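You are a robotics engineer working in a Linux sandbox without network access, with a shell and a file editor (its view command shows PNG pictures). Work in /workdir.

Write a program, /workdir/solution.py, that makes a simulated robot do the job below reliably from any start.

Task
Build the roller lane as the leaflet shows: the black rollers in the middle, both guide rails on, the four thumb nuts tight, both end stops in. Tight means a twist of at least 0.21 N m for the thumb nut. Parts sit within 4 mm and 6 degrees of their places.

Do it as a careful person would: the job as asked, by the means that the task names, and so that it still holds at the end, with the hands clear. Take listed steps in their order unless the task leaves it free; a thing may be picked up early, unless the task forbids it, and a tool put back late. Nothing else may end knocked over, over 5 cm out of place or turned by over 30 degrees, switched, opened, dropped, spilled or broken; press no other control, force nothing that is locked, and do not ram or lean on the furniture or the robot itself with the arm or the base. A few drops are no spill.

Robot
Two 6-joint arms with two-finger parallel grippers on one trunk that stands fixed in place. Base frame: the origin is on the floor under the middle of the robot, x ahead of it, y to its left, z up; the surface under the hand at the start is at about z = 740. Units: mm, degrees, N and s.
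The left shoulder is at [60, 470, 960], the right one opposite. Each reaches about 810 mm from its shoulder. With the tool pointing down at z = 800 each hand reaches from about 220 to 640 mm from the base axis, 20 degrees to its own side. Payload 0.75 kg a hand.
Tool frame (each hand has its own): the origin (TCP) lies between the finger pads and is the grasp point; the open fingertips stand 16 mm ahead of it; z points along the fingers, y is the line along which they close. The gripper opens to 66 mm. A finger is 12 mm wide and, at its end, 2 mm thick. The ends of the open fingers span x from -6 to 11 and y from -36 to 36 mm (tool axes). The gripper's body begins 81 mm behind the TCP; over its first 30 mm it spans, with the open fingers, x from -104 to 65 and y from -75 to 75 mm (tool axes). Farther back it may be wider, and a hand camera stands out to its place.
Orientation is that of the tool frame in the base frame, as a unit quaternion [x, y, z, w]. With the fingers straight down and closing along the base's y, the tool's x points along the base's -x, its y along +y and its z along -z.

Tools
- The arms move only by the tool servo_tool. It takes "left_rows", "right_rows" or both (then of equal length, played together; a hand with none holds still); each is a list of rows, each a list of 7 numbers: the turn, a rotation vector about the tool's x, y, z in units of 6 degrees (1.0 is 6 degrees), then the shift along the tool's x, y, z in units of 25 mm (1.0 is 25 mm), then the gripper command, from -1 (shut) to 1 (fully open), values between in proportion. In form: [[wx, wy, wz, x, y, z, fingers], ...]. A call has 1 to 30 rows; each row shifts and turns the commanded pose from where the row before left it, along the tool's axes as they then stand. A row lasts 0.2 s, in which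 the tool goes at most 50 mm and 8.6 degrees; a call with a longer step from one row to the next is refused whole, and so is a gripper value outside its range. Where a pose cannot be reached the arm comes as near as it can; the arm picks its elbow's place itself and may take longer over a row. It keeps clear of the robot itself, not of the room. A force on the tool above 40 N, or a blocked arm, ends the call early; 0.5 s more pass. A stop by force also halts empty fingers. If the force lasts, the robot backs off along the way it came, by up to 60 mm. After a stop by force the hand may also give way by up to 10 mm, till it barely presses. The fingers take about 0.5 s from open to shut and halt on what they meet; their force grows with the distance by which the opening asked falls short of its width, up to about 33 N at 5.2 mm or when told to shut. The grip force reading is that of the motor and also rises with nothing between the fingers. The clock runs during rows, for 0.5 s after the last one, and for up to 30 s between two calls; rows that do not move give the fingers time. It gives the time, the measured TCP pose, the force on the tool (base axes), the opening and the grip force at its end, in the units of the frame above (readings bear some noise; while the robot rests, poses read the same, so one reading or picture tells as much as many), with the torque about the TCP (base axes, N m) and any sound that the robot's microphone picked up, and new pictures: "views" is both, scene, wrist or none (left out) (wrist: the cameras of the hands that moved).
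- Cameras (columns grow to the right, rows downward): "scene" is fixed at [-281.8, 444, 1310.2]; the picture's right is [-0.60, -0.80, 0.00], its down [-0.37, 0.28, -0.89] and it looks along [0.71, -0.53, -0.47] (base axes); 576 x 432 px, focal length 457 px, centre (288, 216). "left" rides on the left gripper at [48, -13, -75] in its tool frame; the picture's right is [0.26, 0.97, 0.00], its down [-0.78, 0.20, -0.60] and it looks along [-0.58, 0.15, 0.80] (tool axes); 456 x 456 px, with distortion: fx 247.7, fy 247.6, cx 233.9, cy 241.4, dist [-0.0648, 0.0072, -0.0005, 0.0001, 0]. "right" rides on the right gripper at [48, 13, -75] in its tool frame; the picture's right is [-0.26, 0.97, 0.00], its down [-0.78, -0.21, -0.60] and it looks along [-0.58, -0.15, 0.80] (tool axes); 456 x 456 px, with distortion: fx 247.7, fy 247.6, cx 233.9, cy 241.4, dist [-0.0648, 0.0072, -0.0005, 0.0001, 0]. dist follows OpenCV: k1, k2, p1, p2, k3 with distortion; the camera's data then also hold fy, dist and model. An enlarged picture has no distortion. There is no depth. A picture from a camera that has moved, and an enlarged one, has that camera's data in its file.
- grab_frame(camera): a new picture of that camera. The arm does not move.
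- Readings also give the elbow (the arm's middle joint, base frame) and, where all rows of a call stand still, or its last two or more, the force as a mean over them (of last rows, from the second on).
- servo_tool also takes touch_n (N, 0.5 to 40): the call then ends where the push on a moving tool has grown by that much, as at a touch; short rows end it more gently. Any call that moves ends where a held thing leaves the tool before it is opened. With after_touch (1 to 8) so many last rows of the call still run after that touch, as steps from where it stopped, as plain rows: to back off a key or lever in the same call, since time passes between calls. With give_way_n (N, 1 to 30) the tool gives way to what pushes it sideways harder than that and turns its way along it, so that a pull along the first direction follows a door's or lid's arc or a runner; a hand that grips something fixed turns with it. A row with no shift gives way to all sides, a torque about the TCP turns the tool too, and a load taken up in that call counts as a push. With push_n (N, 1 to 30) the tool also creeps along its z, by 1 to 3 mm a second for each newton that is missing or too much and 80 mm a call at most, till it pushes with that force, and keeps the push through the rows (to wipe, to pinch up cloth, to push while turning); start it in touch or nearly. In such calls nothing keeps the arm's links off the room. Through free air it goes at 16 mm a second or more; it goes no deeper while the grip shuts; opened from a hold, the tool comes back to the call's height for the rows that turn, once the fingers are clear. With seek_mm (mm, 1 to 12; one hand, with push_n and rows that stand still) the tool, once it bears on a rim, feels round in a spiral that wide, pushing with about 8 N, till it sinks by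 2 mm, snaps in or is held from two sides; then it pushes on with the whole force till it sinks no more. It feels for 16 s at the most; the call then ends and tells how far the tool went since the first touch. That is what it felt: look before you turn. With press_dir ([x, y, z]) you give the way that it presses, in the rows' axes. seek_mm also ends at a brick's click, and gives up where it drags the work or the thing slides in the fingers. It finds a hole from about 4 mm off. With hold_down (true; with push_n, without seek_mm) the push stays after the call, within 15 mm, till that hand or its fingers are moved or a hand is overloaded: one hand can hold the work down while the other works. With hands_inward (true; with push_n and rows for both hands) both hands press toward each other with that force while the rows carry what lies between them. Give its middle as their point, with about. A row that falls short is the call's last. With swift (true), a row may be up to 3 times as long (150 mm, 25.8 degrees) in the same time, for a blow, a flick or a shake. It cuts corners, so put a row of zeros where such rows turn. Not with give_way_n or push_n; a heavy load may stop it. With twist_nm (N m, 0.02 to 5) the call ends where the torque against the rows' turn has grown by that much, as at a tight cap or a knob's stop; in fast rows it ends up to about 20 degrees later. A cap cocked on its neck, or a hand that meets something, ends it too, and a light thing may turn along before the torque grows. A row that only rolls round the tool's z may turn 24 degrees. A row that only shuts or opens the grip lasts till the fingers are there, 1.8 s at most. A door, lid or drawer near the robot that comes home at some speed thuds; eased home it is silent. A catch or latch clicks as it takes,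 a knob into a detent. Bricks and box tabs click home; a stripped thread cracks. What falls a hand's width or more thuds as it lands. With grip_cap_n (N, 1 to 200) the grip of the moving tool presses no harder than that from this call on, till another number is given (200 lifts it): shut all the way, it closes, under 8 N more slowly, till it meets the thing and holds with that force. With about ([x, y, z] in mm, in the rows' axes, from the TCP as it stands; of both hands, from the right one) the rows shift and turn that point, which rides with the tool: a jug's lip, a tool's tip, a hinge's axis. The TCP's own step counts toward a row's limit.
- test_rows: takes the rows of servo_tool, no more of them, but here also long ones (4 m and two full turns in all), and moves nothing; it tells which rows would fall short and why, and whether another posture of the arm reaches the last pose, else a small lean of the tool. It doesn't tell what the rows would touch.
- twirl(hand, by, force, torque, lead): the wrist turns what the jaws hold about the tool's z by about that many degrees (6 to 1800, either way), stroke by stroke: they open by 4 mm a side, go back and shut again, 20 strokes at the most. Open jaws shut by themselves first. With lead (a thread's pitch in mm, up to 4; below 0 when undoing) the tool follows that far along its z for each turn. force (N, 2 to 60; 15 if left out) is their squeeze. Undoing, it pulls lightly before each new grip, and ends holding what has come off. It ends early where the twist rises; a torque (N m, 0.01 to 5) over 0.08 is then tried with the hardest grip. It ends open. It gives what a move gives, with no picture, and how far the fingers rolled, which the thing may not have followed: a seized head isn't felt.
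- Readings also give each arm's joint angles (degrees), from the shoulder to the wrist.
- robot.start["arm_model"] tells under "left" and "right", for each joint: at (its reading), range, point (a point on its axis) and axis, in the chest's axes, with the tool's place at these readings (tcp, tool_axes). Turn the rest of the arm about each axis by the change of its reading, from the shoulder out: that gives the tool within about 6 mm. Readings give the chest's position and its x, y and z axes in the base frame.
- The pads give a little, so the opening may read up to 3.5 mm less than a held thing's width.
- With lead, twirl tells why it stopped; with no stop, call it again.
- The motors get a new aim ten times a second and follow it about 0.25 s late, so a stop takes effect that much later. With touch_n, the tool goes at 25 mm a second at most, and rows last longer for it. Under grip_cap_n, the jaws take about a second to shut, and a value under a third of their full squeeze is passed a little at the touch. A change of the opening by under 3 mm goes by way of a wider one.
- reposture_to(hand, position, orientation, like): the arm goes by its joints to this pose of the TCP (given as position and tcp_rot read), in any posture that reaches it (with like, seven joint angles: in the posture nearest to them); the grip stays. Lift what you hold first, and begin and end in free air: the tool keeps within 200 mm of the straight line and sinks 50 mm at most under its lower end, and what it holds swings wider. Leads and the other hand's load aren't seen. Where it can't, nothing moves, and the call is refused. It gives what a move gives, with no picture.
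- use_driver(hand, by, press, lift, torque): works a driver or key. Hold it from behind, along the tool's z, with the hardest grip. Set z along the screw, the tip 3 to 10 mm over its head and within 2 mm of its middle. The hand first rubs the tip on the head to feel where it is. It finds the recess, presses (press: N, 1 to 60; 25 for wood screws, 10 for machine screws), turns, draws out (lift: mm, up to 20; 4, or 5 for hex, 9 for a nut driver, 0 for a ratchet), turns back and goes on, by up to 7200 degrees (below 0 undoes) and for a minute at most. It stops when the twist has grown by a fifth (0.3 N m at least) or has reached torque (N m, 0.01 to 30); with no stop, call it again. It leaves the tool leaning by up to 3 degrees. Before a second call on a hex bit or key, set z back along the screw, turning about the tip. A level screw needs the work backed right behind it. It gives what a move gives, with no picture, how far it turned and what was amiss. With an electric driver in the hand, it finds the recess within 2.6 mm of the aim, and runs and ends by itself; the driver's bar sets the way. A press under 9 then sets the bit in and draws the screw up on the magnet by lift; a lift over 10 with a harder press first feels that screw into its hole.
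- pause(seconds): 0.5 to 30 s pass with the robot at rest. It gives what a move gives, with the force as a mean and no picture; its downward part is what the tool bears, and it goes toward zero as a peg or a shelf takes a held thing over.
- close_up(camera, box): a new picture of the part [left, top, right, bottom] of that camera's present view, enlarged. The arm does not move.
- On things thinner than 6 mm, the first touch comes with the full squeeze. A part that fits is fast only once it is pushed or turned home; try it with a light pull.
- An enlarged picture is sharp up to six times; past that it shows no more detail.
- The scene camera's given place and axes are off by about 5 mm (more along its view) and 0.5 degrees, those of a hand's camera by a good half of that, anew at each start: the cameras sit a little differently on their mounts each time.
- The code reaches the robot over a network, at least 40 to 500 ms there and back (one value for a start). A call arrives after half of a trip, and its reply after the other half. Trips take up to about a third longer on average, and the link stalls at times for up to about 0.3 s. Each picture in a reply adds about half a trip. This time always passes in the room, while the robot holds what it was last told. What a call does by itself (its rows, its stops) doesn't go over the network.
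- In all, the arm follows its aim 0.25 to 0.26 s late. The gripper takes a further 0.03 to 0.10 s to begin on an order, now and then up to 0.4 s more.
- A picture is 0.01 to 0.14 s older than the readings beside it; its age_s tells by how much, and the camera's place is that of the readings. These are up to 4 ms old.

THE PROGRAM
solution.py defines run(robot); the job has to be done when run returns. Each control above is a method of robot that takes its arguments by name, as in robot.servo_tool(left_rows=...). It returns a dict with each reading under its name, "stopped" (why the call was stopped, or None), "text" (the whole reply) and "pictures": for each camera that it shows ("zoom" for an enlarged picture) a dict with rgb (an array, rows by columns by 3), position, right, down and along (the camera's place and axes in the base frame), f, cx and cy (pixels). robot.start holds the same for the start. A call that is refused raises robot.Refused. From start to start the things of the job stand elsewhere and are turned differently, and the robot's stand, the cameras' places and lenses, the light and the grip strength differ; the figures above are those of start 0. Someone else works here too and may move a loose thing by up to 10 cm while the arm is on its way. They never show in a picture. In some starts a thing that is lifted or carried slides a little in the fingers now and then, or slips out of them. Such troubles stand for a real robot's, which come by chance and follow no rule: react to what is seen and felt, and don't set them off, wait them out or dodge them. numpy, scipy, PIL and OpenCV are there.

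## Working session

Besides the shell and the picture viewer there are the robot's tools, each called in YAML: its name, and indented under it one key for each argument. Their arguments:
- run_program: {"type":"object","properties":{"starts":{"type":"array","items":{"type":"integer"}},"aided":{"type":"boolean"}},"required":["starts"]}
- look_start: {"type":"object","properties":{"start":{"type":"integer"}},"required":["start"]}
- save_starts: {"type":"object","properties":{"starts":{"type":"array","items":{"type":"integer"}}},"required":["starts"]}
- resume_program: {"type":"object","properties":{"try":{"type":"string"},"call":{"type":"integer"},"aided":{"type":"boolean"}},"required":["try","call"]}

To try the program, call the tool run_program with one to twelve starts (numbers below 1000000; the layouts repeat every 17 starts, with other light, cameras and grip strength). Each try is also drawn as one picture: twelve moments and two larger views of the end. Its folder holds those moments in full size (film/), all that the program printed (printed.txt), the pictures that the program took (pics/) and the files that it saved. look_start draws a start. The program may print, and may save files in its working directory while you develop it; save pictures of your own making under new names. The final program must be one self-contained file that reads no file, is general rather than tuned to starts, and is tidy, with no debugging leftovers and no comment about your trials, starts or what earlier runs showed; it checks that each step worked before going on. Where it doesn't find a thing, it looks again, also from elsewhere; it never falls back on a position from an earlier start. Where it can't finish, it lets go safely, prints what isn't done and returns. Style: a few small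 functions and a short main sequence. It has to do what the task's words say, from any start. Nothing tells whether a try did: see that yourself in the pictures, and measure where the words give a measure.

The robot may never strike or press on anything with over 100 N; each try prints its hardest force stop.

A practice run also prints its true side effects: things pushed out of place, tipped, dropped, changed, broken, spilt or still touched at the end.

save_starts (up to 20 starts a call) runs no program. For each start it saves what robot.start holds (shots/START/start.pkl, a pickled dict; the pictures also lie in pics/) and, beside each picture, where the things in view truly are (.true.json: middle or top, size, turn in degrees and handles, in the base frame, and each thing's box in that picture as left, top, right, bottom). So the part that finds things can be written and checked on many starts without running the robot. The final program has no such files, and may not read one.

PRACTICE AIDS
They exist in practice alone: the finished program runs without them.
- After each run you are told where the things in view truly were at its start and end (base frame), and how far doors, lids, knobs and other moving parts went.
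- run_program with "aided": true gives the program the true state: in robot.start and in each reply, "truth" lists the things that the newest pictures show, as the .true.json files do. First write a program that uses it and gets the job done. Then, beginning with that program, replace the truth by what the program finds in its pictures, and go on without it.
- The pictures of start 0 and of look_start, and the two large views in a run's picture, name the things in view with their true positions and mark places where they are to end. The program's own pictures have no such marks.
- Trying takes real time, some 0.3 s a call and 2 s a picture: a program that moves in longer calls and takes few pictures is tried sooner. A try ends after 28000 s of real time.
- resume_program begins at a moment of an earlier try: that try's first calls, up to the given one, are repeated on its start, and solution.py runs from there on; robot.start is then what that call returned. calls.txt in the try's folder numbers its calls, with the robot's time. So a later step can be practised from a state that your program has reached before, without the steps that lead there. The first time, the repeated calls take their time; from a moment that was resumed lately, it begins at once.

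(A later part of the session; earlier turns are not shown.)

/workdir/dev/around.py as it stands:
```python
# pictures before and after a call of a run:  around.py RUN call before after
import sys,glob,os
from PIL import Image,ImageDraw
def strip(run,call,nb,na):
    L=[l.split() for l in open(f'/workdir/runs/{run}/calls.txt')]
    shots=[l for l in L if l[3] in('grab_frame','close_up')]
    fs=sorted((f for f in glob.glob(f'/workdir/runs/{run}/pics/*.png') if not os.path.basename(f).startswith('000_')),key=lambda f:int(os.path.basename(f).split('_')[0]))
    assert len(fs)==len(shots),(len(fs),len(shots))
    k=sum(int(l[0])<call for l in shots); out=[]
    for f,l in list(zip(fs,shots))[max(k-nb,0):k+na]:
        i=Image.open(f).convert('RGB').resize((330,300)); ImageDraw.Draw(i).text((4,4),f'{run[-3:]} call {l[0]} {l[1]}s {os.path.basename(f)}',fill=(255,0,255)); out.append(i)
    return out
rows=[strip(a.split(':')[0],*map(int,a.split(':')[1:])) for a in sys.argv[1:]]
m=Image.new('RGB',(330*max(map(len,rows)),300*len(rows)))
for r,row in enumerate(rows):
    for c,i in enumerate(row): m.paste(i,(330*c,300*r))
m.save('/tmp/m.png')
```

```bash
cd /workdir; cat src/h_hand.py src/i_carry.py src/k_main.py
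```

```text
# ---------------------------------------------------------------- grips and seats

def spun(axis, angles, cost=0.0, about=(0, 0, 0)):
    """Turns of a part about an axis through a point, each with what it costs."""
    return [(cost * abs(a), pose(about) @ pose(rotation=turn(axis, a)) @ pose(np.negative(about))) for a in angles]


def combined(first, second):
    return [(a + b, s @ t) for a, s in first for b, t in second]


def grips_along(places, height, leans, far, steep):
    grips = [((x / far) ** 2 + (lean / steep) ** 2, grip([x, 0, height], lean)) for x in places for lean in leans]
    return sorted(grips, key=lambda g: g[0])


class Kind:
    """How one kind of part is handled.

    It has its widths along y and z, its grips, the turns that leave it the same, the points that must fit, the shifts
    and turns that its seat leaves free, the turns by which a grip may be off, and odd grips for one fallen over.
    """

    def __init__(self, widths, grips, turns, points, play, rocking=((0.0, pose()),), odd_grips=()):
        self.widths, self.grips, self.turns, self.play = widths, grips, turns, np.array(play)
        self.points, self.picks, self.odd_grips = np.array(points, float), combined(turns, rocking), list(odd_grips)

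    def jaws(self, hold=SAME):
        """The part's width between the fingers in a grip, and how far they open to go round it."""
        width = self.widths[int(abs(hold[2, 1]) > .7)]
        return width, np.clip(width + 13, 22, OPEN) if width < 40 else OPEN


# The load (kg) times its lever (mm) that the pads keep from turning, for each newton of squeeze.
LEVERAGE = .5
FLIPS = spun(Z, (0, 180))
ROLLER = Kind((2 * ROLLER_RADIUS,) * 2, grips_along((0, -15, -30), 0, (-15, 0, 12, 24, 36, 45), 25, 40),
              combined(FLIPS, spun(X, range(-48, 49, 8), 1 / 60)), [(-BAR_X, 0, 0), (BAR_X, 0, 0)], (1, 0, 0, 0, 0, 0))
FIN_GRIPS = grips_along((0, -30, 30, -55, -65, -75, -83, -90, -99), 26, (-25, -12, 0, 15, 30, 40, 48), 60, 60)
FOOT_GRIPS = combined([(0, pose(2 * Z, turn(X, 90)))], grips_along((0, -30, 30, -60), 11, (-25, 0, 20, 40), 60, 60))
RAIL = Kind((5, RAIL_FOOT), FIN_GRIPS, FLIPS, [(-STUD_Y, 0, 0), (STUD_Y, 0, 0)], (1, 1, 0, 0, 0, 1),
            spun(X, range(-28, 29, 7), .12, (0, 0, 26)), FOOT_GRIPS)
RIM_GRIPS = [(0, grip([x, 0, z], lean + more))
             for x, z, lean in ((-72, 54, 90), (72, 54, -90), (-50, 16, 180), (50, 16, 180))
             for more in (0, 22, -22, 45, -45)]
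EAR_GRIPS = [(up / 2 + abs(lean) / 20, pose(54 * Z, turn(X, 90)) @ grip([x, 0, up], lean))
             for x in (-81.5, 81.5) for up, lean in ((3, 0), (4, 20), (4, -20), (6.2, 0), (7, 10), (7, -10))]
STOP = Kind((4, STOP_TOP - 25.5), grips_along((0, -30, 30, -60), 66, (-15, 0, 15, 30, 45), 70, 60), FLIPS,
            [(-80, 0, 25), (80, 0, 25)], (1, 1, 0, 1, 0, 0), spun(X, (0, 3, -3, 6, -6), .3, (0, 0, 66)),
            RIM_GRIPS + EAR_GRIPS)
KNURL_GRIPS = [((lean / (60 if lean > 0 else 14)) ** 2, grip([0, 0, 12 + abs(lean) / 14], lean))
               for lean in (0, 15, 25, 35, 42, 48, 54, -22)]
TIPPED = [(cost + 2.5, shifted(t, 10 * abs(t[2, 1]) * Z)) for cost, t in spun(X, (10, -10, 19, -19), .05, (0, 0, 12))]
NUT = Kind((2 * NUT_RADIUS,) * 2, KNURL_GRIPS, spun(Z, range(0, 360, 6)), [(0, 0, 0)], (0, 0, 1, 0, 0, 0),
           [(0, SAME)] + TIPPED,
           [((12 - z) / 10, grip([0, 0, z], lean)) for lean in range(60, 301, 15) for z in (12, 9)])
KINDS = {"steel": ROLLER, "black": ROLLER, "rail": RAIL, "stop": STOP, "nut": NUT}


class Seat:
    """A place for a part, in lane axes, with the heights at which the part hovers, meets the rim and is in."""

    def __init__(self, name, kind, local, rim=0.0, hover=22.0, depth=1.0, turns=None, grips=None, giver=None):
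        self.name, self.kind, self.local, self.rim, self.hover, self.depth = name, kind, local, rim, hover, depth
        self.turns, self.grips, self.giver = turns or KINDS[kind].turns, grips or KINDS[kind].grips, giver


def rail_turns():
    """A rail also goes over its studs while it is rolled onto one edge of its foot."""
    rolled = spun(X, [0] + [s * a for a in (5, 9, *range(12, 37, 2)) for s in (1, -1)], 1 / 7, (0, 0, RAIL_FOOT / 2))
    return combined(FLIPS, [(cost ** 2, shifted(t, 12 * abs(t[2, 1]) * Z)) for cost, t in rolled])


ROLLER_SEATS = [Seat(f"{kind} roller {k + 1}", kind, pose([0, NOTCHES[k], AXLE_Z]), 10, 42)
                for k, kind in enumerate(("steel", "black", "black", "steel"))]
RAIL_SEATS = [Seat(f"{row} guide rail", "rail", pose([x, 0, BAR_TOP], ALONG), 21, 40, turns=rail_turns())
              for row, x in (("far", BAR_X), ("near", -BAR_X))]
NUT_SEATS = [Seat(f"{row} {side} thumb nut", "nut", pose([x, y, BAR_TOP + RAIL_FOOT]), 16.5, 32, 9.5)
             for side, y in (("right", -STUD_Y), ("left", STUD_Y)) for row, x in (("far", BAR_X), ("near", -BAR_X))]
STOP_SEATS = [Seat(f"{side} end stop", "stop", pose([0, y, STOP_Z]), 48, 62)
              for side, y in (("left", SLOT_Y), ("right", -SLOT_Y))]
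SEATS = ROLLER_SEATS + RAIL_SEATS + NUT_SEATS + STOP_SEATS


def free_stands(cell, kind):
    """The empty places in the holder for an end stop, and in the rack and the notches for a roller."""
    seats = [Seat("holder", kind, place, 16, 32) for place in HOLDER if kind == "stop"]
    if KINDS[kind] is ROLLER:
        seats += [Seat("notch", kind, seat.local, seat.rim, seat.hover) for seat in ROLLER_SEATS]
        seats += [Seat("rack", kind, place, 6, 35) for place in RACK]
    lying = cell.on(None) + cell.on(cell.frame)
    return [seat for seat in seats if all(gap(cell.frame.pose @ seat.local, p.pose)[0] > 30 for p in lying)]


def spare_seats(cell, part):
    """Free places in which a part can be left for a while."""
    kind, frame = part.kind, cell.frame.pose
    if kind not in ("nut", "rail"):
        return free_stands(cell, kind)
    places = [pose([x, y, 0], ALONG) for x in (-210, -165, -80, 0, 60) for y in range(-468, 469, 52)
              if x < -150 or abs(y) > 200]
    others = Hull(corners_of(*((b.solids, b.pose) for b in [cell.frame, cell.stands] + cell.parts if b is not part)))
    rooms = [Hull(corners_of((SHAPES[kind], frame @ place))).distances(others, frame[:3, :3]).min() for place in places]
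    turns = combined([(up / 2, pose(up * Z)) for up in (0, 5)], KINDS[kind].turns)
    return [Seat("table", kind, place, turns=[(cost + max(45 - room, 0) / 20, t) for cost, t in turns])
            for place, room in zip(places, rooms) if room > 18]


def near_edge(x):
    """The cost of handing a part over so near the table's edge that it could fall to the floor."""
    return max(TABLE_EDGE + 90 - x, 0) / 60


def meetings(cell, part):
    """Where a hand can hold out a roller or an end stop by one end, for the other hand to take."""
    if part.kind in ("nut", "rail"):
        return []
    height, places = (66, (-30, -60)) if part.kind == "stop" else (0, (-15, -30))
    grips = grips_along(places, height, (36, 45), 50, 100)
    middle = apply(inv(cell.frame.pose), cell.left.shoulder / 2 + cell.right.shoulder / 2)
    seats = []
    for x in middle[0] + np.array([265, 320, 375]):
        turns = [(cost + near_edge(x), t) for cost, t in spun(X, (0, 15, -15), .02, height * Z)]
        seats += [Seat("hand", part.kind, pose([x, middle[1], 165 - height], turn(Z, -90 * arm.side)),
                       hover=0, turns=turns, grips=grips, giver=arm) for arm in cell.arms if not arm.other.held]
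    return seats if all(gap(cell.frame.pose @ s.local, part.pose)[0] > 35 for s in seats) else []


# ---------------------------------------------------------------- choosing a move

class Move:
    """An arm takes a part with a grip and sets it in a seat; first and last are the part's turns at both ends."""

    def __init__(self, cost=np.inf, arm=None, part=None, seat=None, hold=None, first=None, last=None):
        self.cost, self.arm, self.part, self.seat = cost, arm, part, seat
        self.hold, self.first, self.last = hold, first, last

    def __lt__(self, other):
        return self.cost < other.cost


def easiest(arm, hold, where, turns, rise, obstacles, width, limit, *load):
    """Among the turns of a part at a place, the one in which the arm holds it best, and its cost."""
    options = []
    for cost, t in turns:
        tool = where @ t @ hold
        if cost < limit:
            cost += arm.strain(tool, *load)
        if cost < limit:
            options.append((cost + arm.strain(shifted(tool, rise * Z), *load) / 2, len(options), t, tool))
    for cost, _, t, tool in sorted(o for o in options if o[0] < limit):
        room = min(arm.clearance(shifted(tool, up * way_out(tool)), obstacles, width) for up in (0, 15))
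        if room > 1.5:
            return cost + max(5 - room, 0) / 4, t
    return np.inf, None


def firm(cell, part, grips):
    """Those grips in which a part does not swing down."""
    lever = LEVERAGE * cell.squeeze / MASSES[part.kind]
    return [(cost, hold) for cost, hold in grips if abs(apply(hold, PAD)[0]) < lever]


def choose(arm, part, seat, source=None, limit=np.inf):
    """The cheapest way for an arm to bring a part, from where it is or from a source, into a seat."""
    cell, kind, mass, best = arm.cell, KINDS[part.kind], MASSES[part.kind], Move(limit)
    held = arm.held is part and source is None
    at_seat = cell.obstacles(arm, [part], with_other=False)
    at_source = cell.obstacles(arm, [part], with_other=arm.other.held is part and source is None)
    for cost, hold in [(0.0, inv(part.local))] if held else firm(cell, part, seat.grips):
        cost += cell.whim()
        more, last = easiest(arm, hold, cell.frame.pose @ seat.local, seat.turns, seat.hover, at_seat,
                             kind.jaws(hold)[0] + 10, best.cost - cost, mass)
        cost, first = cost + more, None
        if not held and cost < best.cost:
            more, first = easiest(arm, hold, part.pose if source is None else source, kind.picks, 35, at_source,
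                                  kind.jaws(hold)[1], best.cost - cost, mass, LIFTS)
            cost += more
        best = min(best, Move(cost, arm, part, seat, hold, first, last))
    return best if best.arm else Move()


def cheapest(cell, parts, seat, limit=np.inf):
    best = Move(limit)
    for part in parts:
        for arm in cell.arms:
            if arm.held in (None, part) and seat.giver in (None, arm):
                best = min(best, choose(arm, part, seat, limit=best.cost))
    return best if best.arm else Move()


def any_grips(cell, part):
    """The moves, as yet without a seat, by which a hand gets hold of a part at all."""
    kind, mass = KINDS[part.kind], MASSES[part.kind]
    for arm in cell.arms:
        if arm.held is part:
            yield Move(0, arm, part, hold=inv(part.local))
        elif not arm.held:
            obstacles = cell.obstacles(arm, [part], with_other=arm.other.held is part)
            for cost, hold in firm(cell, part, kind.grips + kind.odd_grips):
                wide = kind.jaws(hold)[1]
                more, first = easiest(arm, hold, part.pose, kind.picks, 35, obstacles, wide, 6, mass, LIFTS)
                if first is not None:
                    yield Move(cost + more, arm, part, hold=hold, first=first)


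def room_between(arm, kind, where, hold, other_hold):
    """How near a hand comes to the other one, which holds a part, while it closes on that part or leaves it."""
    tool, (shut, wide) = where @ hold, kind.jaws(hold)
    other = arm.other.hull(where @ other_hold, kind.jaws(other_hold)[0])
    return min(arm.clearance(shifted(tool, back * way_out(tool)), other, width)
               for back, width in ((0, shut), (0, wide), (15, wide), (35, wide)))


def regrip(cell, part):
    """A move that takes a part with any grip, and holds it out for the other hand to take with a usual one."""
    kind, mass, dice, picks, options = KINDS[part.kind], MASSES[part.kind], cell.dice, list(any_grips(cell, part)), []
    picks = [pick for pick in picks if pick.arm.held is not part] or picks
    seconds = combined(kind.turns, firm(cell, part, kind.grips)[:12])
    middle = (cell.left.shoulder + cell.right.shoulder) / 2
    for rotation in Rotation.random(30000 if picks else 0, 0).as_matrix():
        pick, (cost, second) = picks[dice.integers(len(picks))], seconds[dice.integers(len(seconds))]
        at = [middle[0] + dice.uniform(270, 400), middle[1] + dice.uniform(-70, 70), TABLE_Z + 240]
        where = pose(at - rotation @ (pick.hold + second)[:3, 3] / 2, rotation)
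        tools = where @ pick.hold, where @ second
        if max(tool[2, 2] for tool in tools) < 0 and all(tool[2, 3] > TABLE_Z + 195 for tool in tools):
            cost += pick.cost + pick.arm.strain(tools[0], mass) + near_edge(apply(inv(cell.frame.pose), at)[0])
            if cost < np.inf:
                approach = [shifted(tools[1], back * way_out(tools[1])) for back in (0, 50)]
                cost += sum(pick.arm.other.strain(tool, mass, LIFTS) for tool in approach)
                options.append((cost, len(options), pick, where, second))
    for cost, _, pick, where, second in sorted(o for o in options if o[0] < np.inf):
        hands = (pick.arm, pick.hold, second), (pick.arm.other, second, pick.hold)
        if all(room_between(arm, kind, where, *both) > 3 for arm, *both in hands):
            seat = Seat("hand", part.kind, inv(cell.frame.pose) @ where, hover=0)
            return Move(cost, pick.arm, part, seat, pick.hold, pick.first, SAME)
    return Move()


def plan(cell, seat, first=()):
    """The next move toward filling a seat: into it, or to a place where the part can be taken anew."""
    parts = [p for p in cell.parts if p.kind == seat.kind and p not in cell.built.values()]
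    parts = [p for p in parts if p in (cell.left.held, cell.right.held)] or first or parts
    if not parts:
        raise Trouble(f"no part is known for the {seat.name}")
    best = cheapest(cell, parts, seat)
    for detour, stages in ((1.5, meetings), (2.5, spare_seats)):
        onward = [(choose(arm, parts[0], seat, cell.frame.pose @ stage.local, best.cost - detour), stage)
                  for stage in stages(cell, parts[0]) for arm in cell.arms
                  if arm is not stage.giver and best.cost > detour]
        for later, stage in sorted((o for o in onward if o[0].arm), key=lambda o: o[0].cost):
            move = cheapest(cell, parts, stage, best.cost - detour - later.cost)
            move.cost += detour + later.cost
            best = min(best, move)
    best = best if best.arm else min(regrip(cell, part) for part in parts)
    if best.arm is None:
        raise Trouble(f"no hand can bring a part to the place of the {seat.name}")
    return best


# ---------------------------------------------------------------- taking and placing

def holds(arm):
    """Whether the fingers stand as far apart as the part that they should hold is wide."""
    return abs(arm.opening - KINDS[arm.held.kind].jaws(inv(arm.held.local))[0]) < 4.5 and arm.opening > 1.5


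def looseness(hold):
    """Which of a part's shifts and turns a grip leaves to friction: 1 for these, 0 for the others."""
    closing = np.abs(hold[:3, 1]).round()
    return np.r_[1 - closing, closing]


def seen_in_hand(arm, part):
    """Looks, with this arm's camera first, how a part sits in the fingers that hold it."""
    doubt = np.where(looseness(inv(part.local)), [3, 3, 3, 4, 4, 4], [.5, .5, .5, 1.5, 1, 1])
    return locate(arm.cell, close_looks(arm, part), part, doubt)


def slide(arm, goal, width=None, step=6.0):
    """Moves a tool along a straight line near things."""
    if arm.play(arm.line(goal, step), width):
        raise Trouble(f"the {arm.name} hand was stopped")


def let_go(arm):
    """Opens the fingers a little and draws them off."""
    arm.held = None
    arm.relax()
    arm.set_fingers(min(arm.opening + 12, OPEN))
    arm.play(arm.line(shifted(arm.pose, 35 * way_out(arm.pose)), 6))


def sight(arm, part):
    """Looks from close by whether a part, and what lies round it, still are where they were."""
    cell, believed, count = arm.cell, part.pose, len(arm.cell.parts)
    if part is arm.other.held:
        there = seen_in_hand(arm, part)
    else:
        near = [p for p in cell.on(None) if p is not part
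                and np.linalg.norm(np.vstack(corners_of((p.solids, p.pose))) - part.position, axis=1).min() < 130]
        confirm(cell, [cell.picture(arm)], [part], near)
        if part.kind == "rail" and part in cell.parts and gap(believed, part.pose)[0] > 3:
            cell.forget(part)
        trace("sight", part.kind, to_twist(inv(believed) @ part.pose), agreement(cell.edges, part), error_of(cell, part))  #dbg
        there = len(cell.parts) == count
    if not there:
        raise Trouble("things are not where they were")


def reach_for(move):
    """Brings the open fingers round a part, looking at it on the way. Returns the pose of the grip."""
    arm, part = move.arm, move.part
    grasp = lambda: part.pose @ move.first @ move.hold
    above = lambda up: shifted(grasp(), up * way_out(grasp()))
    arm.width = OPEN
    travel(arm, next((above(up) for up in (65, 50) if arm.strain(above(up)) < np.inf), above(35)))
    sight(arm, part)
    slide(arm, above(28), KINDS[part.kind].jaws(move.hold)[1], 8)
    arm.settle(above(28), 1.5)
    sight(arm, part)
    slide(arm, above(4), step=5)
    arm.correct(arm.goal, [PAD])
    slide(arm, grasp())
    arm.settle(grasp())
    if np.linalg.norm(arm.miss(grasp(), [PAD])) > 4:
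        raise Trouble(f"the fingers do not get down to the {part.kind}")
    return grasp()


def take(move):
    """Grips a part, from the table or from the other hand, and lifts it."""
    arm, part, giving = move.arm, move.part, move.arm.other.held is move.part
    if not giving:
        park(arm.other)
    grasp = reach_for(move)
    arm.set_fingers(0)
    trace("gripped", part.kind, to_twist(inv(grasp) @ arm.pose), arm.opening)  #dbg
    slid = to_twist(move.hold @ inv(arm.pose) @ part.pose @ move.first) * looseness(move.hold)
    before = part.local, part.parent
    part.local, part.parent, arm.held = inv(move.hold) @ from_twist(slid), arm.tool, part
    if not holds(arm):
        part.local, part.parent = before
        let_go(arm)
        if not giving:
            arm.cell.forget(part)
        raise Trouble(f"the fingers missed the {part.kind}")
    if giving:
        let_go(arm.other)
        park(arm.other)
    else:
        slide(arm, shifted(grasp, 35 * Z), step=5)


def wiggle(arm, points, radius):
    """Joint steps that take the points round a small circle, and swing a long part to and fro."""
    arms = apply(arm.pose, points)
    across = cross(Z, arms - arms.mean(0)) / max(np.ptp(arms, axis=0).max() / 2, 1)
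    return [arm.steps(points, radius * (np.cos(a) * X + np.sin(a) * Y + np.sin(1.5 * a) * across), shoulder_cost=30)
            for a in np.arange(16) * np.pi / 4]


def lower(arm, seat, where, press=8.0):
    """Lowers the held part straight into a seat, feeling round where it rests on the rim. Tells whether it went in."""
    part = arm.held
    goal, points = where @ inv(part.local), apply(part.local, KINDS[part.kind].points)
    height = lambda: -arm.miss(goal, points)[:, 2].mean()
    level = (apply(arm.goal, points) - apply(goal, points))[:, 2].mean()
    lag, waits, stalls = 0.0, 0, 0
    while height() > seat.depth + (stalls > 0) * (11 if seat in RAIL_SEATS else 2.5):
        before, off = height(), np.linalg.norm(arm.miss(goal, points)[:, :2], axis=1).max()
        free = before > seat.rim - 2.5
        arm.correct(shifted(goal, before * Z), points, .6 if free else .45, 0 if free else .8, shoulder_cost=15)
        if before > seat.rim + 2:
            lag = min(before - level, 10)
        if seat.rim + 1 < before < seat.rim + 6 and off > (.8 if seat.kind in ("nut", "rail") else 1.4) and waits < 5:
            waits += 1
        else:
            level = max(level - np.clip((before - seat.rim - 4) / 2, 2.5, 6), before - lag - press)
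        q = arm.angles(shifted(goal, level * Z))
        path = [q + step for step in wiggle(arm, points, .7 + .3 * stalls)] if stalls else []
        if stalls > 7 or arm.play(path + [q]) or not holds(arm) or off > 12:
            return False
        pressing = before - lag - level > press - .5
        stalls = stalls + 1 if pressing and before - height() < .7 else 0
        trace("   down %.1f h %.1f lag %.1f stalls %d" % (level, height(), lag, stalls), arm.miss(goal, points)[:, :2].ravel())  #dbg
    return True


def tip_upright(arm, rolled):
    """Lets go of a rolled rail that sticks on the tips of its studs, and pushes its fin upright with one finger."""
    arm.held = None
    arm.relax()
    arm.set_fingers(arm.opening + 10)
    wrist = pose(apply(arm.pose, -HAND * Z))
    arm.play(arm.line(wrist @ pose(rotation=turn(Y, 5 * np.sign(rolled[0, 2]))) @ inv(wrist) @ arm.pose, 2))


def misfit(part, where, seat):
    """How far a part is from sitting in a seat: sideways and in height (mm), and in tilt (degrees)."""
    points = KINDS[part.kind].points
    miss = min((apply(part.pose, points) - apply(where @ t, points) for _, t in FLIPS), key=np.linalg.norm)
    if KINDS[part.kind] is ROLLER:
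        return np.abs(miss @ where[:3, 1]).max(), miss[:, 2].max() - seat.depth, 0
    tilt = np.degrees(np.arccos(np.clip(part.pose[2, 2], -1, 1)))
    return np.linalg.norm(miss[:, :2], axis=1).max(), miss[:, 2].mean() - seat.depth, tilt


def sits(part, where, seat, doubt=0.0):
    sideways, high, tilt = misfit(part, where, seat)
    return sideways < 4.5 + doubt and high < 2 + doubt and tilt < 5.5 + doubt


def claim(cell):
    """Counts as built the parts that sit in their seats, and takes them to be exactly there but for their play."""
    for seat in SEATS:
        home, kind = cell.frame.pose @ seat.local, KINDS[seat.kind]
        for part in cell.on(None) + cell.on(cell.frame):
            if cell.built.get(seat, part) is part and part.kind == seat.kind and sits(part, home, seat):
                exact = min((home @ t for _, t in kind.turns), key=lambda t: gap(t, part.pose)[1])
                part.put(exact @ from_twist(to_twist(inv(exact) @ part.pose) * kind.play), cell.frame, part.cov)
                cell.built[seat] = part


def release(move):
    """Lets go of a part that is down in its seat, and looks whether it comes to sit there."""
    arm, part, seat, cell = move.arm, move.part, move.seat, move.arm.cell
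    home = cell.frame.pose @ seat.local
    where = home @ move.last
    if seat in RAIL_SEATS and abs(where[0, 2]) > .3 and part.position[2] > where[2, 3] + 3:
        tip_upright(arm, where)
    at_rest = min((t for _, t in KINDS[part.kind].turns), key=lambda t: gap(t, move.last)[1])
    part.put(shifted(home, (seat.depth - 1) * Z) @ at_rest, None, part.cov)
    let_go(arm)
    for _ in range(3):
        if not locate(cell, close_looks(arm, part), part, (1.5, 1.5, 3, 4, 2, .7)):
            cell.forget(part)
            raise Trouble(f"the {part.kind} did not stay where it was put")
        trace("PLACED", seat.name, misfit(part, home, seat), error_of(cell, part))  #dbg
        if seat.name == "table" or sits(part, home, seat):
            return claim(cell)
        cell.call("pause", seconds=10)
    raise Trouble(f"the {part.kind} does not sit right")


def place(move):
    """Sets the held part in its seat. One that has turned too far in the fingers is kept for another move."""
    arm, part, seat = move.arm, move.part, move.seat
    where = arm.cell.frame.pose @ seat.local @ move.last
    hover = lambda: shifted(where, seat.hover * Z) @ inv(part.local)
    park(arm.other)
    travel(arm, hover())
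    if seat.hover == 0:
        return
    with suppress(Trouble):
        look_at(arm.other, apply(shifted(where, seat.rim * Z), KINDS[part.kind].points) - 6 * X)
    if not seen_in_hand(arm, part):
        raise Trouble(f"the {part.kind} is not seen in the fingers")
    trace("in hand", error_of(arm.cell, part))  #dbg
    if arm.strain(hover()) + arm.strain(where @ inv(part.local)) < np.inf:
        slide(arm, hover())
        if not lower(arm, seat, where):
            raise Trouble(f"the {part.kind} does not go in")
        release(move)


def carry_out(move):
    trace("MOVE", move.arm.name, move.part.kind, move.part.position, "->", move.seat.name, move.seat.local[:3, 3], "cost", move.cost, "grip", move.hold[0, 3], np.degrees(np.arcsin(move.hold[0, 2])), "tilt", np.degrees(np.arccos(move.last[2, 2])), "call", move.arm.cell.n)  #dbg
    if move.arm.held is not move.part:
        take(move)
    place(move)


def put_aside(cell, part):
    """Brings a part to the handiest free place."""
    best = Move()
    for spare in spare_seats(cell, part):
        best = min(best, cheapest(cell, [part], spare, best.cost))
    best = best if best.arm else regrip(cell, part)
    if best.arm is None:
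        raise Trouble(f"there is no place to leave the {part.kind}")
    carry_out(best)


# ---------------------------------------------------------------- the job

def recover(cell):
    """Draws the hands away from the work, finds again what was lost, and puts down what keeps giving trouble."""
    for arm in cell.arms:
        if arm.held and not holds(arm):
            cell.forget(arm.held)
            arm.held = None
        if arm.clearance(arm.pose, cell.obstacles(arm), load=arm.held) < 12:
            if arm.held:
                arm.play(arm.line(shifted(arm.pose, 40 * Z), 5))
            else:
                let_go(arm)
    if cell.missing():
        with suppress(Trouble):
            survey(cell)
        claim(cell)
    if cell.setbacks % 3 == 0:
        empty_hands(cell)


def insist(cell, step, *arguments):
    """Does a step, recovering and trying again for as long as that gets the job on."""
    cell.setbacks, most = 0, cell.progress
    while True:
        try:
            if cell.setbacks:
                recover(cell)
            return step(cell, *arguments)
        except Trouble as trouble:
            trace("TROUBLE", trouble, "call", cell.n)  #dbg
            cell.setbacks, most = 1 + cell.setbacks * (cell.progress <= most), max(most, cell.progress)
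            if cell.setbacks > 8:
                raise
            print("Trying again:", trouble)


def empty_hands(cell, but=None):
    """Puts down what the hands hold, but for one kind of part."""
    for arm in cell.arms:
        if arm.held and arm.held.kind != but:
            put_aside(cell, arm.held)


def in_the_way(cell, seat):
    """The loose parts that lie in a seat or, for a roller's seat, anywhere between the bars and their ends."""
    inside = [box((-60, 60), (-220, 220), (0, 30), "table")] * (seat in ROLLER_SEATS)
    room = Hull(corners_of((SHAPES[seat.kind], cell.frame.pose @ seat.local), (inside, cell.frame.pose)))
    return [p for p in cell.on(None) if Hull(corners_of((p.solids, p.pose))).distances(room, p.pose[:3, :3]).min() < 0]


def fill(cell, seat):
    """Brings a part into a seat, in as many moves as that takes."""
    for _ in range(8):
        if seat in cell.built:
            return
        blocking = in_the_way(cell, seat)
        empty_hands(cell, but=None if blocking else seat.kind)
        fitting = [p for p in blocking if p.kind == seat.kind][:1]
        if len(blocking) > len(fitting):
            put_aside(cell, next(p for p in blocking if p not in fitting))
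        else:
            carry_out(plan(cell, seat, fitting))
    raise Trouble(f"the {seat.name} does not get to its place")


def review(cell, seats):
    """Looks from above whether the parts of a step all still sit in their seats."""
    for arm in cell.arms:
        look_at(arm, apply(cell.frame.pose, [[0, arm.side * 120, BAR_TOP]]), 300, 55)
    confirm(cell, [cell.picture(arm) for arm in cell.arms], [cell.built[seat] for seat in seats])
    for seat in seats:
        trace("REVIEW", seat.name, seat in cell.built and [misfit(cell.built[seat], cell.frame.pose @ seat.local, seat), agreement(cell.edges, cell.built[seat])])  #dbg
        if seat in cell.built and not sits(cell.built[seat], cell.frame.pose @ seat.local, seat, doubt=2):
            cell.forget(cell.built[seat])
    claim(cell)
    if any(seat not in cell.built for seat in seats):
        raise Trouble(f"a {seats[0].kind} has left its place")


def complete(cell, seats):
    """Does one step of the leaflet."""
    for seat in seats:
        fill(cell, seat)
        if seat in NUT_SEATS and seat not in cell.tight:
            tighten(cell, seat)
    if seats is not NUT_SEATS:
        review(cell, seats)


def withdraw(cell):
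    """Puts down what the hands still hold, and takes them clear."""
    empty_hands(cell)
    for arm in cell.arms:
        park(arm)


def build(cell):
    find_station(cell)
    sort_rollers(cell)
    insist(cell, survey)
    for seats in (ROLLER_SEATS, RAIL_SEATS, NUT_SEATS, STOP_SEATS):
        insist(cell, complete, seats)


def run(robot):
    cell = Cell(robot)
    for stage in (build, lambda cell: insist(cell, withdraw)):
        try:
            stage(cell)
        except Trouble as trouble:
            print("Stopped:", trouble)
    undone = [seat.name for seat in SEATS if seat not in cell.built or (seat in NUT_SEATS and seat not in cell.tight)]
    print("Not done: " + ", ".join(undone) if undone else "The roller lane is built.")
```

```bash
cd /workdir; sed -n 195,349p runs/049_start709/calls.txt | cut -c1-100 | paste - - - | column -t | cut -c1-200; ls runs/049_start709; python3 dev/around.py 049_start709:233:4:2 049_start709:245:3:3 049_start709:275:3:3 049_start709:310:3:3
```

```text
calls.txt
film
film.png
pics
printed.txt
solution.pybash: column: command not found
```

View /tmp/m.png

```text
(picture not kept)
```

```bash
cd /workdir; cat src/d_arm.py
```

```text
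# ---------------------------------------------------------------- the arms

OPEN, PAD, ROW_UNITS = 66.0, np.array([2.5, 0, 10]), np.repeat([25, 6], 3)


def as_rows(command, poses, width):
    """The rows that lead the commanded pose through some poses, and where they leave it."""
    rows = []
    for goal in poses:
        step = (to_twist(inv(command) @ goal) / ROW_UNITS).round(3)
        command = command @ from_twist(step * ROW_UNITS)
        rows.append(np.r_[step[3:], step[:3], np.clip(width / 33 - 1, -1, 1)].tolist())
    return rows, command


def camera_pose(data):
    u, _, v = np.linalg.svd(np.c_[data["right"], data["down"], data["along"]])
    return pose(data["position"], u @ v)


class Slack:
    """Learns from pictures how far a tool truly lies from where its motors read it."""

    # Joint zeros, sag, gear errors, the place of the frame, that of the fingers, and what drifts as the arm moves.
    SIGMA = np.r_[[1.0, 1.5, 2, 3, 3, 3], [.3] * 4, [.15] * 12, [15, 15, 4, .3, .3, 1.2], [.4, .3, .5, .15, .15, .15],
                  [.05, .05, .06, .12, .12, .12], [.25] * 3]
    DRIFT = slice(34, 43)

    def __init__(self, shoulder):
        self.shoulder, self.at = shoulder, None
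        self.mean, self.cov = np.zeros(len(self.SIGMA)), np.diag(self.SIGMA ** 2)

    def features(self, read):
        q = joints(self.shoulder, read)
        per_joint, p, back = jacobian(self.shoulder, q), read[:3, 3], read[:3, :3].T
        _, axes, points = links(self.shoulder, q)
        sag = (axes * cross(p - 110 * read[:3, 2] - points, -Z)).sum(1)[1:5] / [300, 200, 100, 100]
        base = np.block([[back, back @ np.radians(cross(np.eye(3), p - [500, 0, TABLE_Z])).T], [0 * back, back]])
        q = np.radians(q)
        return np.hstack([per_joint, per_joint[:, 1:5] * sag, per_joint * np.sin(q), per_joint * np.cos(q),
                          base, np.eye(6), per_joint, np.eye(6)[:, :3]])

    def moved(self, read):
        """Lets the local part of what was learnt fade with the way gone."""
        if self.at is not None:
            far, turned = gap(self.at, read)
            keep = np.ones(len(self.mean))
            keep[self.DRIFT] = np.exp(-far / 200 - turned / 50)
            self.mean = self.mean * keep
            self.cov = self.cov * np.outer(keep, keep) + np.diag((1 - keep ** 2) * self.SIGMA ** 2)
        self.at = read

    def true(self, read):
        return read @ from_twist(self.features(read) @ self.mean)

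    def read(self, true, rounds=3):
        read = true
        for _ in range(rounds):
            read = true @ inv(from_twist(self.features(read) @ self.mean))
        return read

    def doubt(self, read):
        f = self.features(read)
        return f @ self.cov @ f.T + spread(.15, .05)

    def learn(self, read, seen, seen_cov):
        f, doubt = self.features(read), self.doubt(read)
        gain = self.cov @ f.T @ np.linalg.inv(doubt)
        self.mean = self.mean + gain @ (to_twist(inv(read) @ seen) - f @ self.mean)
        self.cov = self.cov - gain @ (doubt - seen_cov) @ gain.T


class Arm:
    """One arm with its gripper and camera. Poses are true ones unless they are called read or command."""

    def __init__(self, cell, name):
        self.cell, self.name, self.side = cell, name, 1 if name == "left" else -1
        start = cell.robot.start
        self.shoulder = np.add(start["chest position"], start["arm_model"][name]["point"][1])
        self.slack = Slack(self.shoulder)
        self.tool, self.limbs = Body(PALM), Body()
        self.fingers = [Body(solids, parent=self.tool) for solids in FINGERS]
        self.bodies = self.fingers + [self.tool, self.limbs]
        self.width, self.held, self.played = OPEN, None, 0
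        self.note(start)
        self.command = self.read
        self.relax()
        self.camera = Body(local=inv(self.read) @ camera_pose(start["pictures"][name]), parent=self.tool,
                           cov=spread(2.5, 2, 3, .35, .35, .35))

    def note(self, reply):
        """Takes in the readings of a reply."""
        get = lambda key: reply[f"{self.name}_{key}"]
        self.read = pose(get("position"), Rotation.from_quat(get("tcp_rot")).as_matrix())
        self.posture, self.q = list(get("joint angles")), joints(self.shoulder, self.read)
        self.opening, self.torque = get("opening"), np.array(get("ft_torque"))
        self.cell.squeeze = max(self.cell.squeeze, get("finger_force"))
        self.force, self.torque, self.grip_force = np.array(get("wrist_force")), np.array(self.torque), get("finger_force")  #dbg
        self.slack.moved(self.read)
        self.tool.local, self.tool.cov = self.slack.true(self.read), self.slack.doubt(self.read)
        for side, finger in zip((-1, 1), self.fingers):
            finger.local = pose([0, side * self.opening / 2, 0])
        self.limbs.solids = [Solid(*ends, "hand", sharp=False) for ends in limb_ends(self.shoulder, self.q)]

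    @property
    def pose(self):
        return self.tool.local

    @property
    def other(self):
        return self.cell.right if self.side > 0 else self.cell.left

    @property
    def mass(self):
        return MASSES[self.held.kind] if self.held else 0.0

    def relax(self):
        """Aims at where the arm is, so that it pushes on nothing."""
        self.target, self.aim, self.way, self.trim = self.q, self.q, np.zeros(6), np.zeros(6)

    def anchor(self):
        """Sets the robot's commanded pose anew, at where the arm is."""
        self.relax()
        command = links(self.shoulder, self.q + lead(self.shoulder, self.q, 0, self.mass))[0]
        with suppress(Trouble):
            self.cell.call("reposture_to", hand=self.name, position=command[:3, 3].tolist(), like=self.posture,
                           orientation=Rotation.from_matrix(command[:3, :3]).as_quat().tolist())
            self.command, self.played = command, 0

    def angles(self, goal):
        return joints(self.shoulder, self.slack.read(goal))

    def rows(self, q, width):
        """The rows toward these joint angles, each joint led by as much as its friction holds it back."""
        ahead = q + self.trim
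        turning = np.abs(ahead - self.aim) > [.03, .2, .06, .06, .06, .06]
        self.way = np.where(turning, np.sign(ahead - self.aim), self.way)
        led = (ahead + lead(self.shoulder, q, self.way, self.mass)).clip(JOINT_LOW, JOINT_HIGH)
        start, command = self.command, links(self.shoulder, led)[0]
        far, turned = gap(start, command)
        n = int(max(far / 45, turned / 8.3)) + 1
        rows, self.command = as_rows(start, [blend(start, command, (k + 1) / n) for k in range(n)], width)
        self.aim, self.target, self.width, self.played = np.where(turning, ahead, self.aim), q, width, self.played + n
        return rows

    def can_follow(self, path):
        """Whether the robot finds a path within its reach and clear of itself."""
        poses = [links(self.shoulder, q)[0] for q in path[::-(len(path) // 30 + 1)][::-1]]
        rows = as_rows(self.command, poses, self.width)[0]
        return "fall short" not in self.cell.call("test_rows", **{f"{self.name}_rows": rows})["text"]

    def play(self, path, widths=None, **options):
        """Runs through joint angles. Tells whether it was stopped."""
        widths = np.broadcast_to(self.width if widths is None else widths, len(path))
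        rows = [row for q, width in zip(path, widths) for row in self.rows(q, float(width))]
        for k in range(0, len(rows), 30):
            reply = self.cell.call("servo_tool", **{f"{self.name}_rows": rows[k:k + 30]}, **options)
            if "the robot's body" in reply["text"]:
                self.cell.trunk.local = shifted(self.cell.trunk.local, 3 * (X + Z))
            if reply["stopped"] or "out of reach" in reply["text"]:
                for arm in self.cell.arms:
                    arm.command = arm.read
                    arm.anchor()
                return True
        return False

    def set_fingers(self, width, **options):
        return self.play([self.target] * 2, width, **options)

    @property
    def goal(self):
        """The pose that the arm was last sent to."""
        return self.slack.true(links(self.shoulder, self.target)[0])

    def line(self, goal, step=8.0):
        """Joint angles along a straight line to a pose."""
        start, end = links(self.shoulder, self.target)[0], self.slack.read(goal)
        far, turned = gap(start, end)
        n = int(max(far / step, 3 * turned / step)) + 1
        return [joints(self.shoulder, blend(start, end, (k + 1) / n)) for k in range(n)]

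    def room(self, read, mass, bearable):
        """How far a pose and a load leave the arm from each of its limits; from 1 on it is at ease."""
        q, far = joints(self.shoulder, read), np.linalg.norm(read[:3, 3] - HAND * read[:3, 2] - self.shoulder)
        return np.array([(602 - far) / 25, (far - 200) / 60, (69.6 - q[1]) / 5, (110 - abs(q[3])) / 60,
                         (q[4] - 12) / 20, (121 - q[4]) / 15, (168 - abs(q[5])) / 30, (125 - abs(q[0])) / 20,
                         (bearable - sum(burden(self.shoulder, q, mass))) / 2.2])

    def strain(self, goal, mass=0.0, bearable=HOLDS):
        """How near to its limits a pose and a load take the arm: 0 is easy, infinite is out of reach."""
        if np.linalg.norm(goal[:3, 3] - HAND * goal[:3, 2] - self.shoulder) > 635:
            return np.inf
        room = self.room(self.slack.read(goal, 1), mass, bearable)
        return np.inf if room.min() < 0 else ((1 - room).clip(0) ** 2).sum()

    def hull(self, goal, width=None, load=None):
        """The arm with the tool at a pose and a load in the fingers."""
        half = (self.width if width is None else width) / 2
        corners = [ends.reshape(-1, 3) for ends in limb_ends(self.shoulder, joints(self.shoulder, goal))]
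        corners += corners_of((PALM, goal), *zip(FINGERS, [goal @ pose(side * half * Y) for side in (-1, 1)]))
        return Hull(corners + (corners_of((load.solids, goal @ load.local)) if load else []))

    def clearance(self, goal, obstacles, width=None, load=None):
        """How far the arm, with the tool at a pose, is from touching anything."""
        distances = self.hull(goal, width, load).distances(obstacles, goal[:3, :3])
        return min(distances[:len(PALM) + 2].min() - 4, distances.min())

    def miss(self, goal, points):
        """How far some points that ride on the tool are from where the goal puts them."""
        return apply(goal, points) - apply(self.pose, points)

    def steps(self, points, shifts, tilt=(0, 0, 0), shoulder_cost=5.0):
        """Joint steps that shift points on the tool, with as little tilt and work for the sticky shoulder as may be."""
        j = jacobian(self.shoulder, self.q)
        rates = [self.pose[:3, :3] @ (j[:3] + np.radians(cross(j[3:].T, p)).T) for p in points]
        weight = np.tile([1, 1, .6], len(points)) / np.sqrt(len(points))
        a = np.vstack([np.vstack(rates) * weight[:, None], j[3:], np.diag([.7, shoulder_cost, .7, .5, .5, .3])])
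        return np.linalg.lstsq(a, np.r_[np.ravel(shifts) * weight, tilt, np.zeros(6)], rcond=None)[0]

    def correct(self, goal, points, gain=.7, play=0.0, **more):
        """Trims the command by a share of what these points miss their places by, beyond some play."""
        miss = self.miss(goal, points)
        miss *= (1 - play / np.linalg.norm(miss, axis=1, keepdims=True).clip(1e-6)).clip(0)
        self.trim = self.trim + gain * self.steps(points, miss, to_twist(inv(self.pose) @ goal)[3:], **more)

    def settle(self, goal, within=1.0, tries=8):
        """Corrects the command till the pads rest where the goal puts them, asking a little less with each try."""
        for k in range(tries):
            if np.linalg.norm(self.miss(goal, [PAD]) * [1, 1, .6]) < within + k / 5:
                return
            self.correct(goal, [PAD], .7 * .9 ** k, shoulder_cost=2.5)
            if self.play([self.angles(goal)]):
                return
```

```bash
cd /workdir; sed -n 318,349p runs/049_start709/calls.txt | paste - - - ; python3 dev/around.py 049_start709:350:6:0; python3 -c "
from PIL import Image
a=Image.open('/tmp/m.png'); b=Image.open('runs/049_start709/film.png'); print(a.size,b.size)"; cat src/f_move.py
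```

```text
318 470.9 s servo_tool	319 471.1 s grab_frame	320 471.4 s close_up
321 471.7 s grab_frame	322 472.9 s servo_tool	323 473.9 s servo_tool
324 474.9 s servo_tool	325 475.7 s servo_tool	326 476.6 s servo_tool
327 477.5 s servo_tool	328 478.5 s servo_tool	329 479.4 s servo_tool
330 480.3 s servo_tool	331 481.3 s servo_tool	332 482.2 s servo_tool
333 483.1 s servo_tool	334 484.1 s servo_tool	335 485.0 s servo_tool
336 485.9 s servo_tool	337 486.8 s servo_tool	338 487.7 s servo_tool
339 488.6 s servo_tool	340 489.4 s servo_tool	341 490.5 s servo_tool
342 492.6 s servo_tool	343 492.7 s grab_frame	344 493.0 s close_up
345 493.3 s grab_frame	346 523.6 s test_rows	347 529.5 s servo_tool
348 529.7 s test_rows	349 534.0 s servo_tool	
(1980, 300) (1280, 1000)


# ---------------------------------------------------------------- finding a way

def grip(point, lean):
    """Tool pose on a part: the pads at this point of it, closing along its y, the fingers leaning toward its x."""
    rotation = turn(Y, -lean) @ np.diag([-1.0, 1, -1])
    return pose(point - rotation @ PAD, rotation)


def way_out(tool):
    """The direction in which the fingers slide off a thing: as steeply as can be or, in free air, straight back."""
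    return unit(Z - tool[:3, 1] * tool[2, 1]) if tool[2, 3] < TABLE_Z + 185 else -tool[:3, 2]


def raised(arm, tool, by):
    """A pose higher up, drawn toward the shoulder as far as the reach demands."""
    inward = unit((arm.shoulder - tool[:3, 3]) * [1, 1, 0])
    poses = (shifted(tool, by * Z + back * inward) for back in (0, 10, 25, 50, -25, -60))
    return next((p for p in poses if arm.strain(p) < np.inf), None)


def routes(arm, goal):
    """Ways to a pose as corners in the joints: straight, over what is in the way, and drawn toward the shoulder."""
    here, end = arm.goal, arm.angles(goal)
    for up, down in ((0, 0), (0, 40), (40, 0), (40, 40), (0, 90), (90, 0), (90, 40), (40, 90), (90, 90), (150, 150)):
        lifted = [raised(arm, tool, by) for tool, by in ((here, up), (goal, down)) if by]
        if all(tool is not None for tool in lifted):
            yield [arm.target] + [arm.angles(tool) for tool in lifted] + [end]
    dice = np.random.default_rng(0)
    for _ in range(60):
        vias = [q + dice.normal([0, -18, 12, 0, 10, 0], [12, 14, 14, 10, 15, 15]) for q in (arm.target, end)]
        if all(arm.strain(arm.slack.true(links(arm.shoulder, q)[0])) < np.inf for q in vias):
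            yield [arm.target, *vias, end]


def travel(arm, goal):
    """Takes an arm to a pose through free air."""
    if arm.played > 200:
        arm.anchor()
    obstacles, margin = arm.cell.obstacles(arm), 28 if arm.held and arm.held.kind == "rail" else 18
    room = lambda tool: arm.clearance(tool, obstacles, load=arm.held)
    ends = [(tool[:3, 3], room(tool)) for tool in (arm.goal, goal)]
    best = (-margin / 2, None)
    for corners in routes(arm, goal):
        path, worst = [q for a, b in zip(corners, corners[1:]) for q in sweep(arm.shoulder, a, b)], 0.0
        for tool in (arm.slack.true(links(arm.shoulder, q)[0]) for q in path):
            needed = min([margin] + [least - 3 + .15 * np.linalg.norm(tool[:3, 3] - p) for p, least in ends])
            worst = min(worst, room(tool) - needed)
            if worst < best[0]:
                break
        if worst > best[0] and arm.can_follow(path):
            best = (worst, path)
        if best[0] == 0:
            break
    if best[1] is None:
        raise Trouble(f"no free way for the {arm.name} arm")
    arm.trim = np.zeros(6)
    if arm.play(best[1]):
        raise Trouble(f"the {arm.name} arm was stopped on its way")
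    trace("travel", arm.name, len(best[1]), best[0], arm.q - arm.target)  #dbg


def park(arm):
    """Takes an arm to its own side, out of the other one's way."""
    goal = pose(arm.shoulder + [290, -arm.side * 40, 20], turn(Z, -arm.side * 8) @ np.diag([-1.0, 1, -1]))
    if max(gap(arm.goal, goal)) > 15:
        travel(arm, goal)


def look_at(arm, points, near=220.0, slope=40.0):
    """Takes a hand to where its camera has a free view of these points, at best from so near and so steeply."""
    cell, middle, options = arm.cell, np.mean(points, axis=0), []
    for azimuth in range(0, 360, 20):
        for steep in (22, 35, 50, 65, 80):
            rotation = turn(Z, azimuth) @ turn(Y, steep - 70) @ np.diag([-1.0, 1, -1])
            sight = rotation @ turn(Y, -20) @ Z
            for far in near * np.array([.8, 1, 1.3, 1.7, 2.2]):
                tool = pose(middle - far * sight - rotation @ arm.camera.local[:3, 3], rotation)
                options.append((abs(np.log(far / near)) * 1.5 + abs(steep - slope) / 60 + cell.whim(), tool))
    options.sort(key=lambda o: o[0])
    obstacles = cell.obstacles(arm)
    sight = [b for b in cell.bodies() if not b.rides_on(arm.tool) and b is not arm.limbs]
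    best = (np.inf, None)
    for cost, tool in options:
        if cost > best[0]:
            break
        q = joints(arm.shoulder, tool)
        awkward = np.maximum([abs(q[0]) - 60, q[2] - 125, abs(q[5]) - 110], 0) / [20, 20, 80]
        cost += arm.strain(tool) + awkward.sum()
        if cost < best[0]:
            eye = (tool @ arm.camera.local)[:3, 3]
            hidden = cast(sight, eye, unit(points - eye))[0] < np.linalg.norm(points - eye, axis=1) - 3
            cost += 4 * hidden.mean()
            if cost < best[0] and arm.clearance(tool, obstacles, load=arm.held) > 35:
                best = (cost, tool)
    if best[1] is None:
        raise Trouble(f"the {arm.name} camera finds no place to look from")
    travel(arm, best[1])
```

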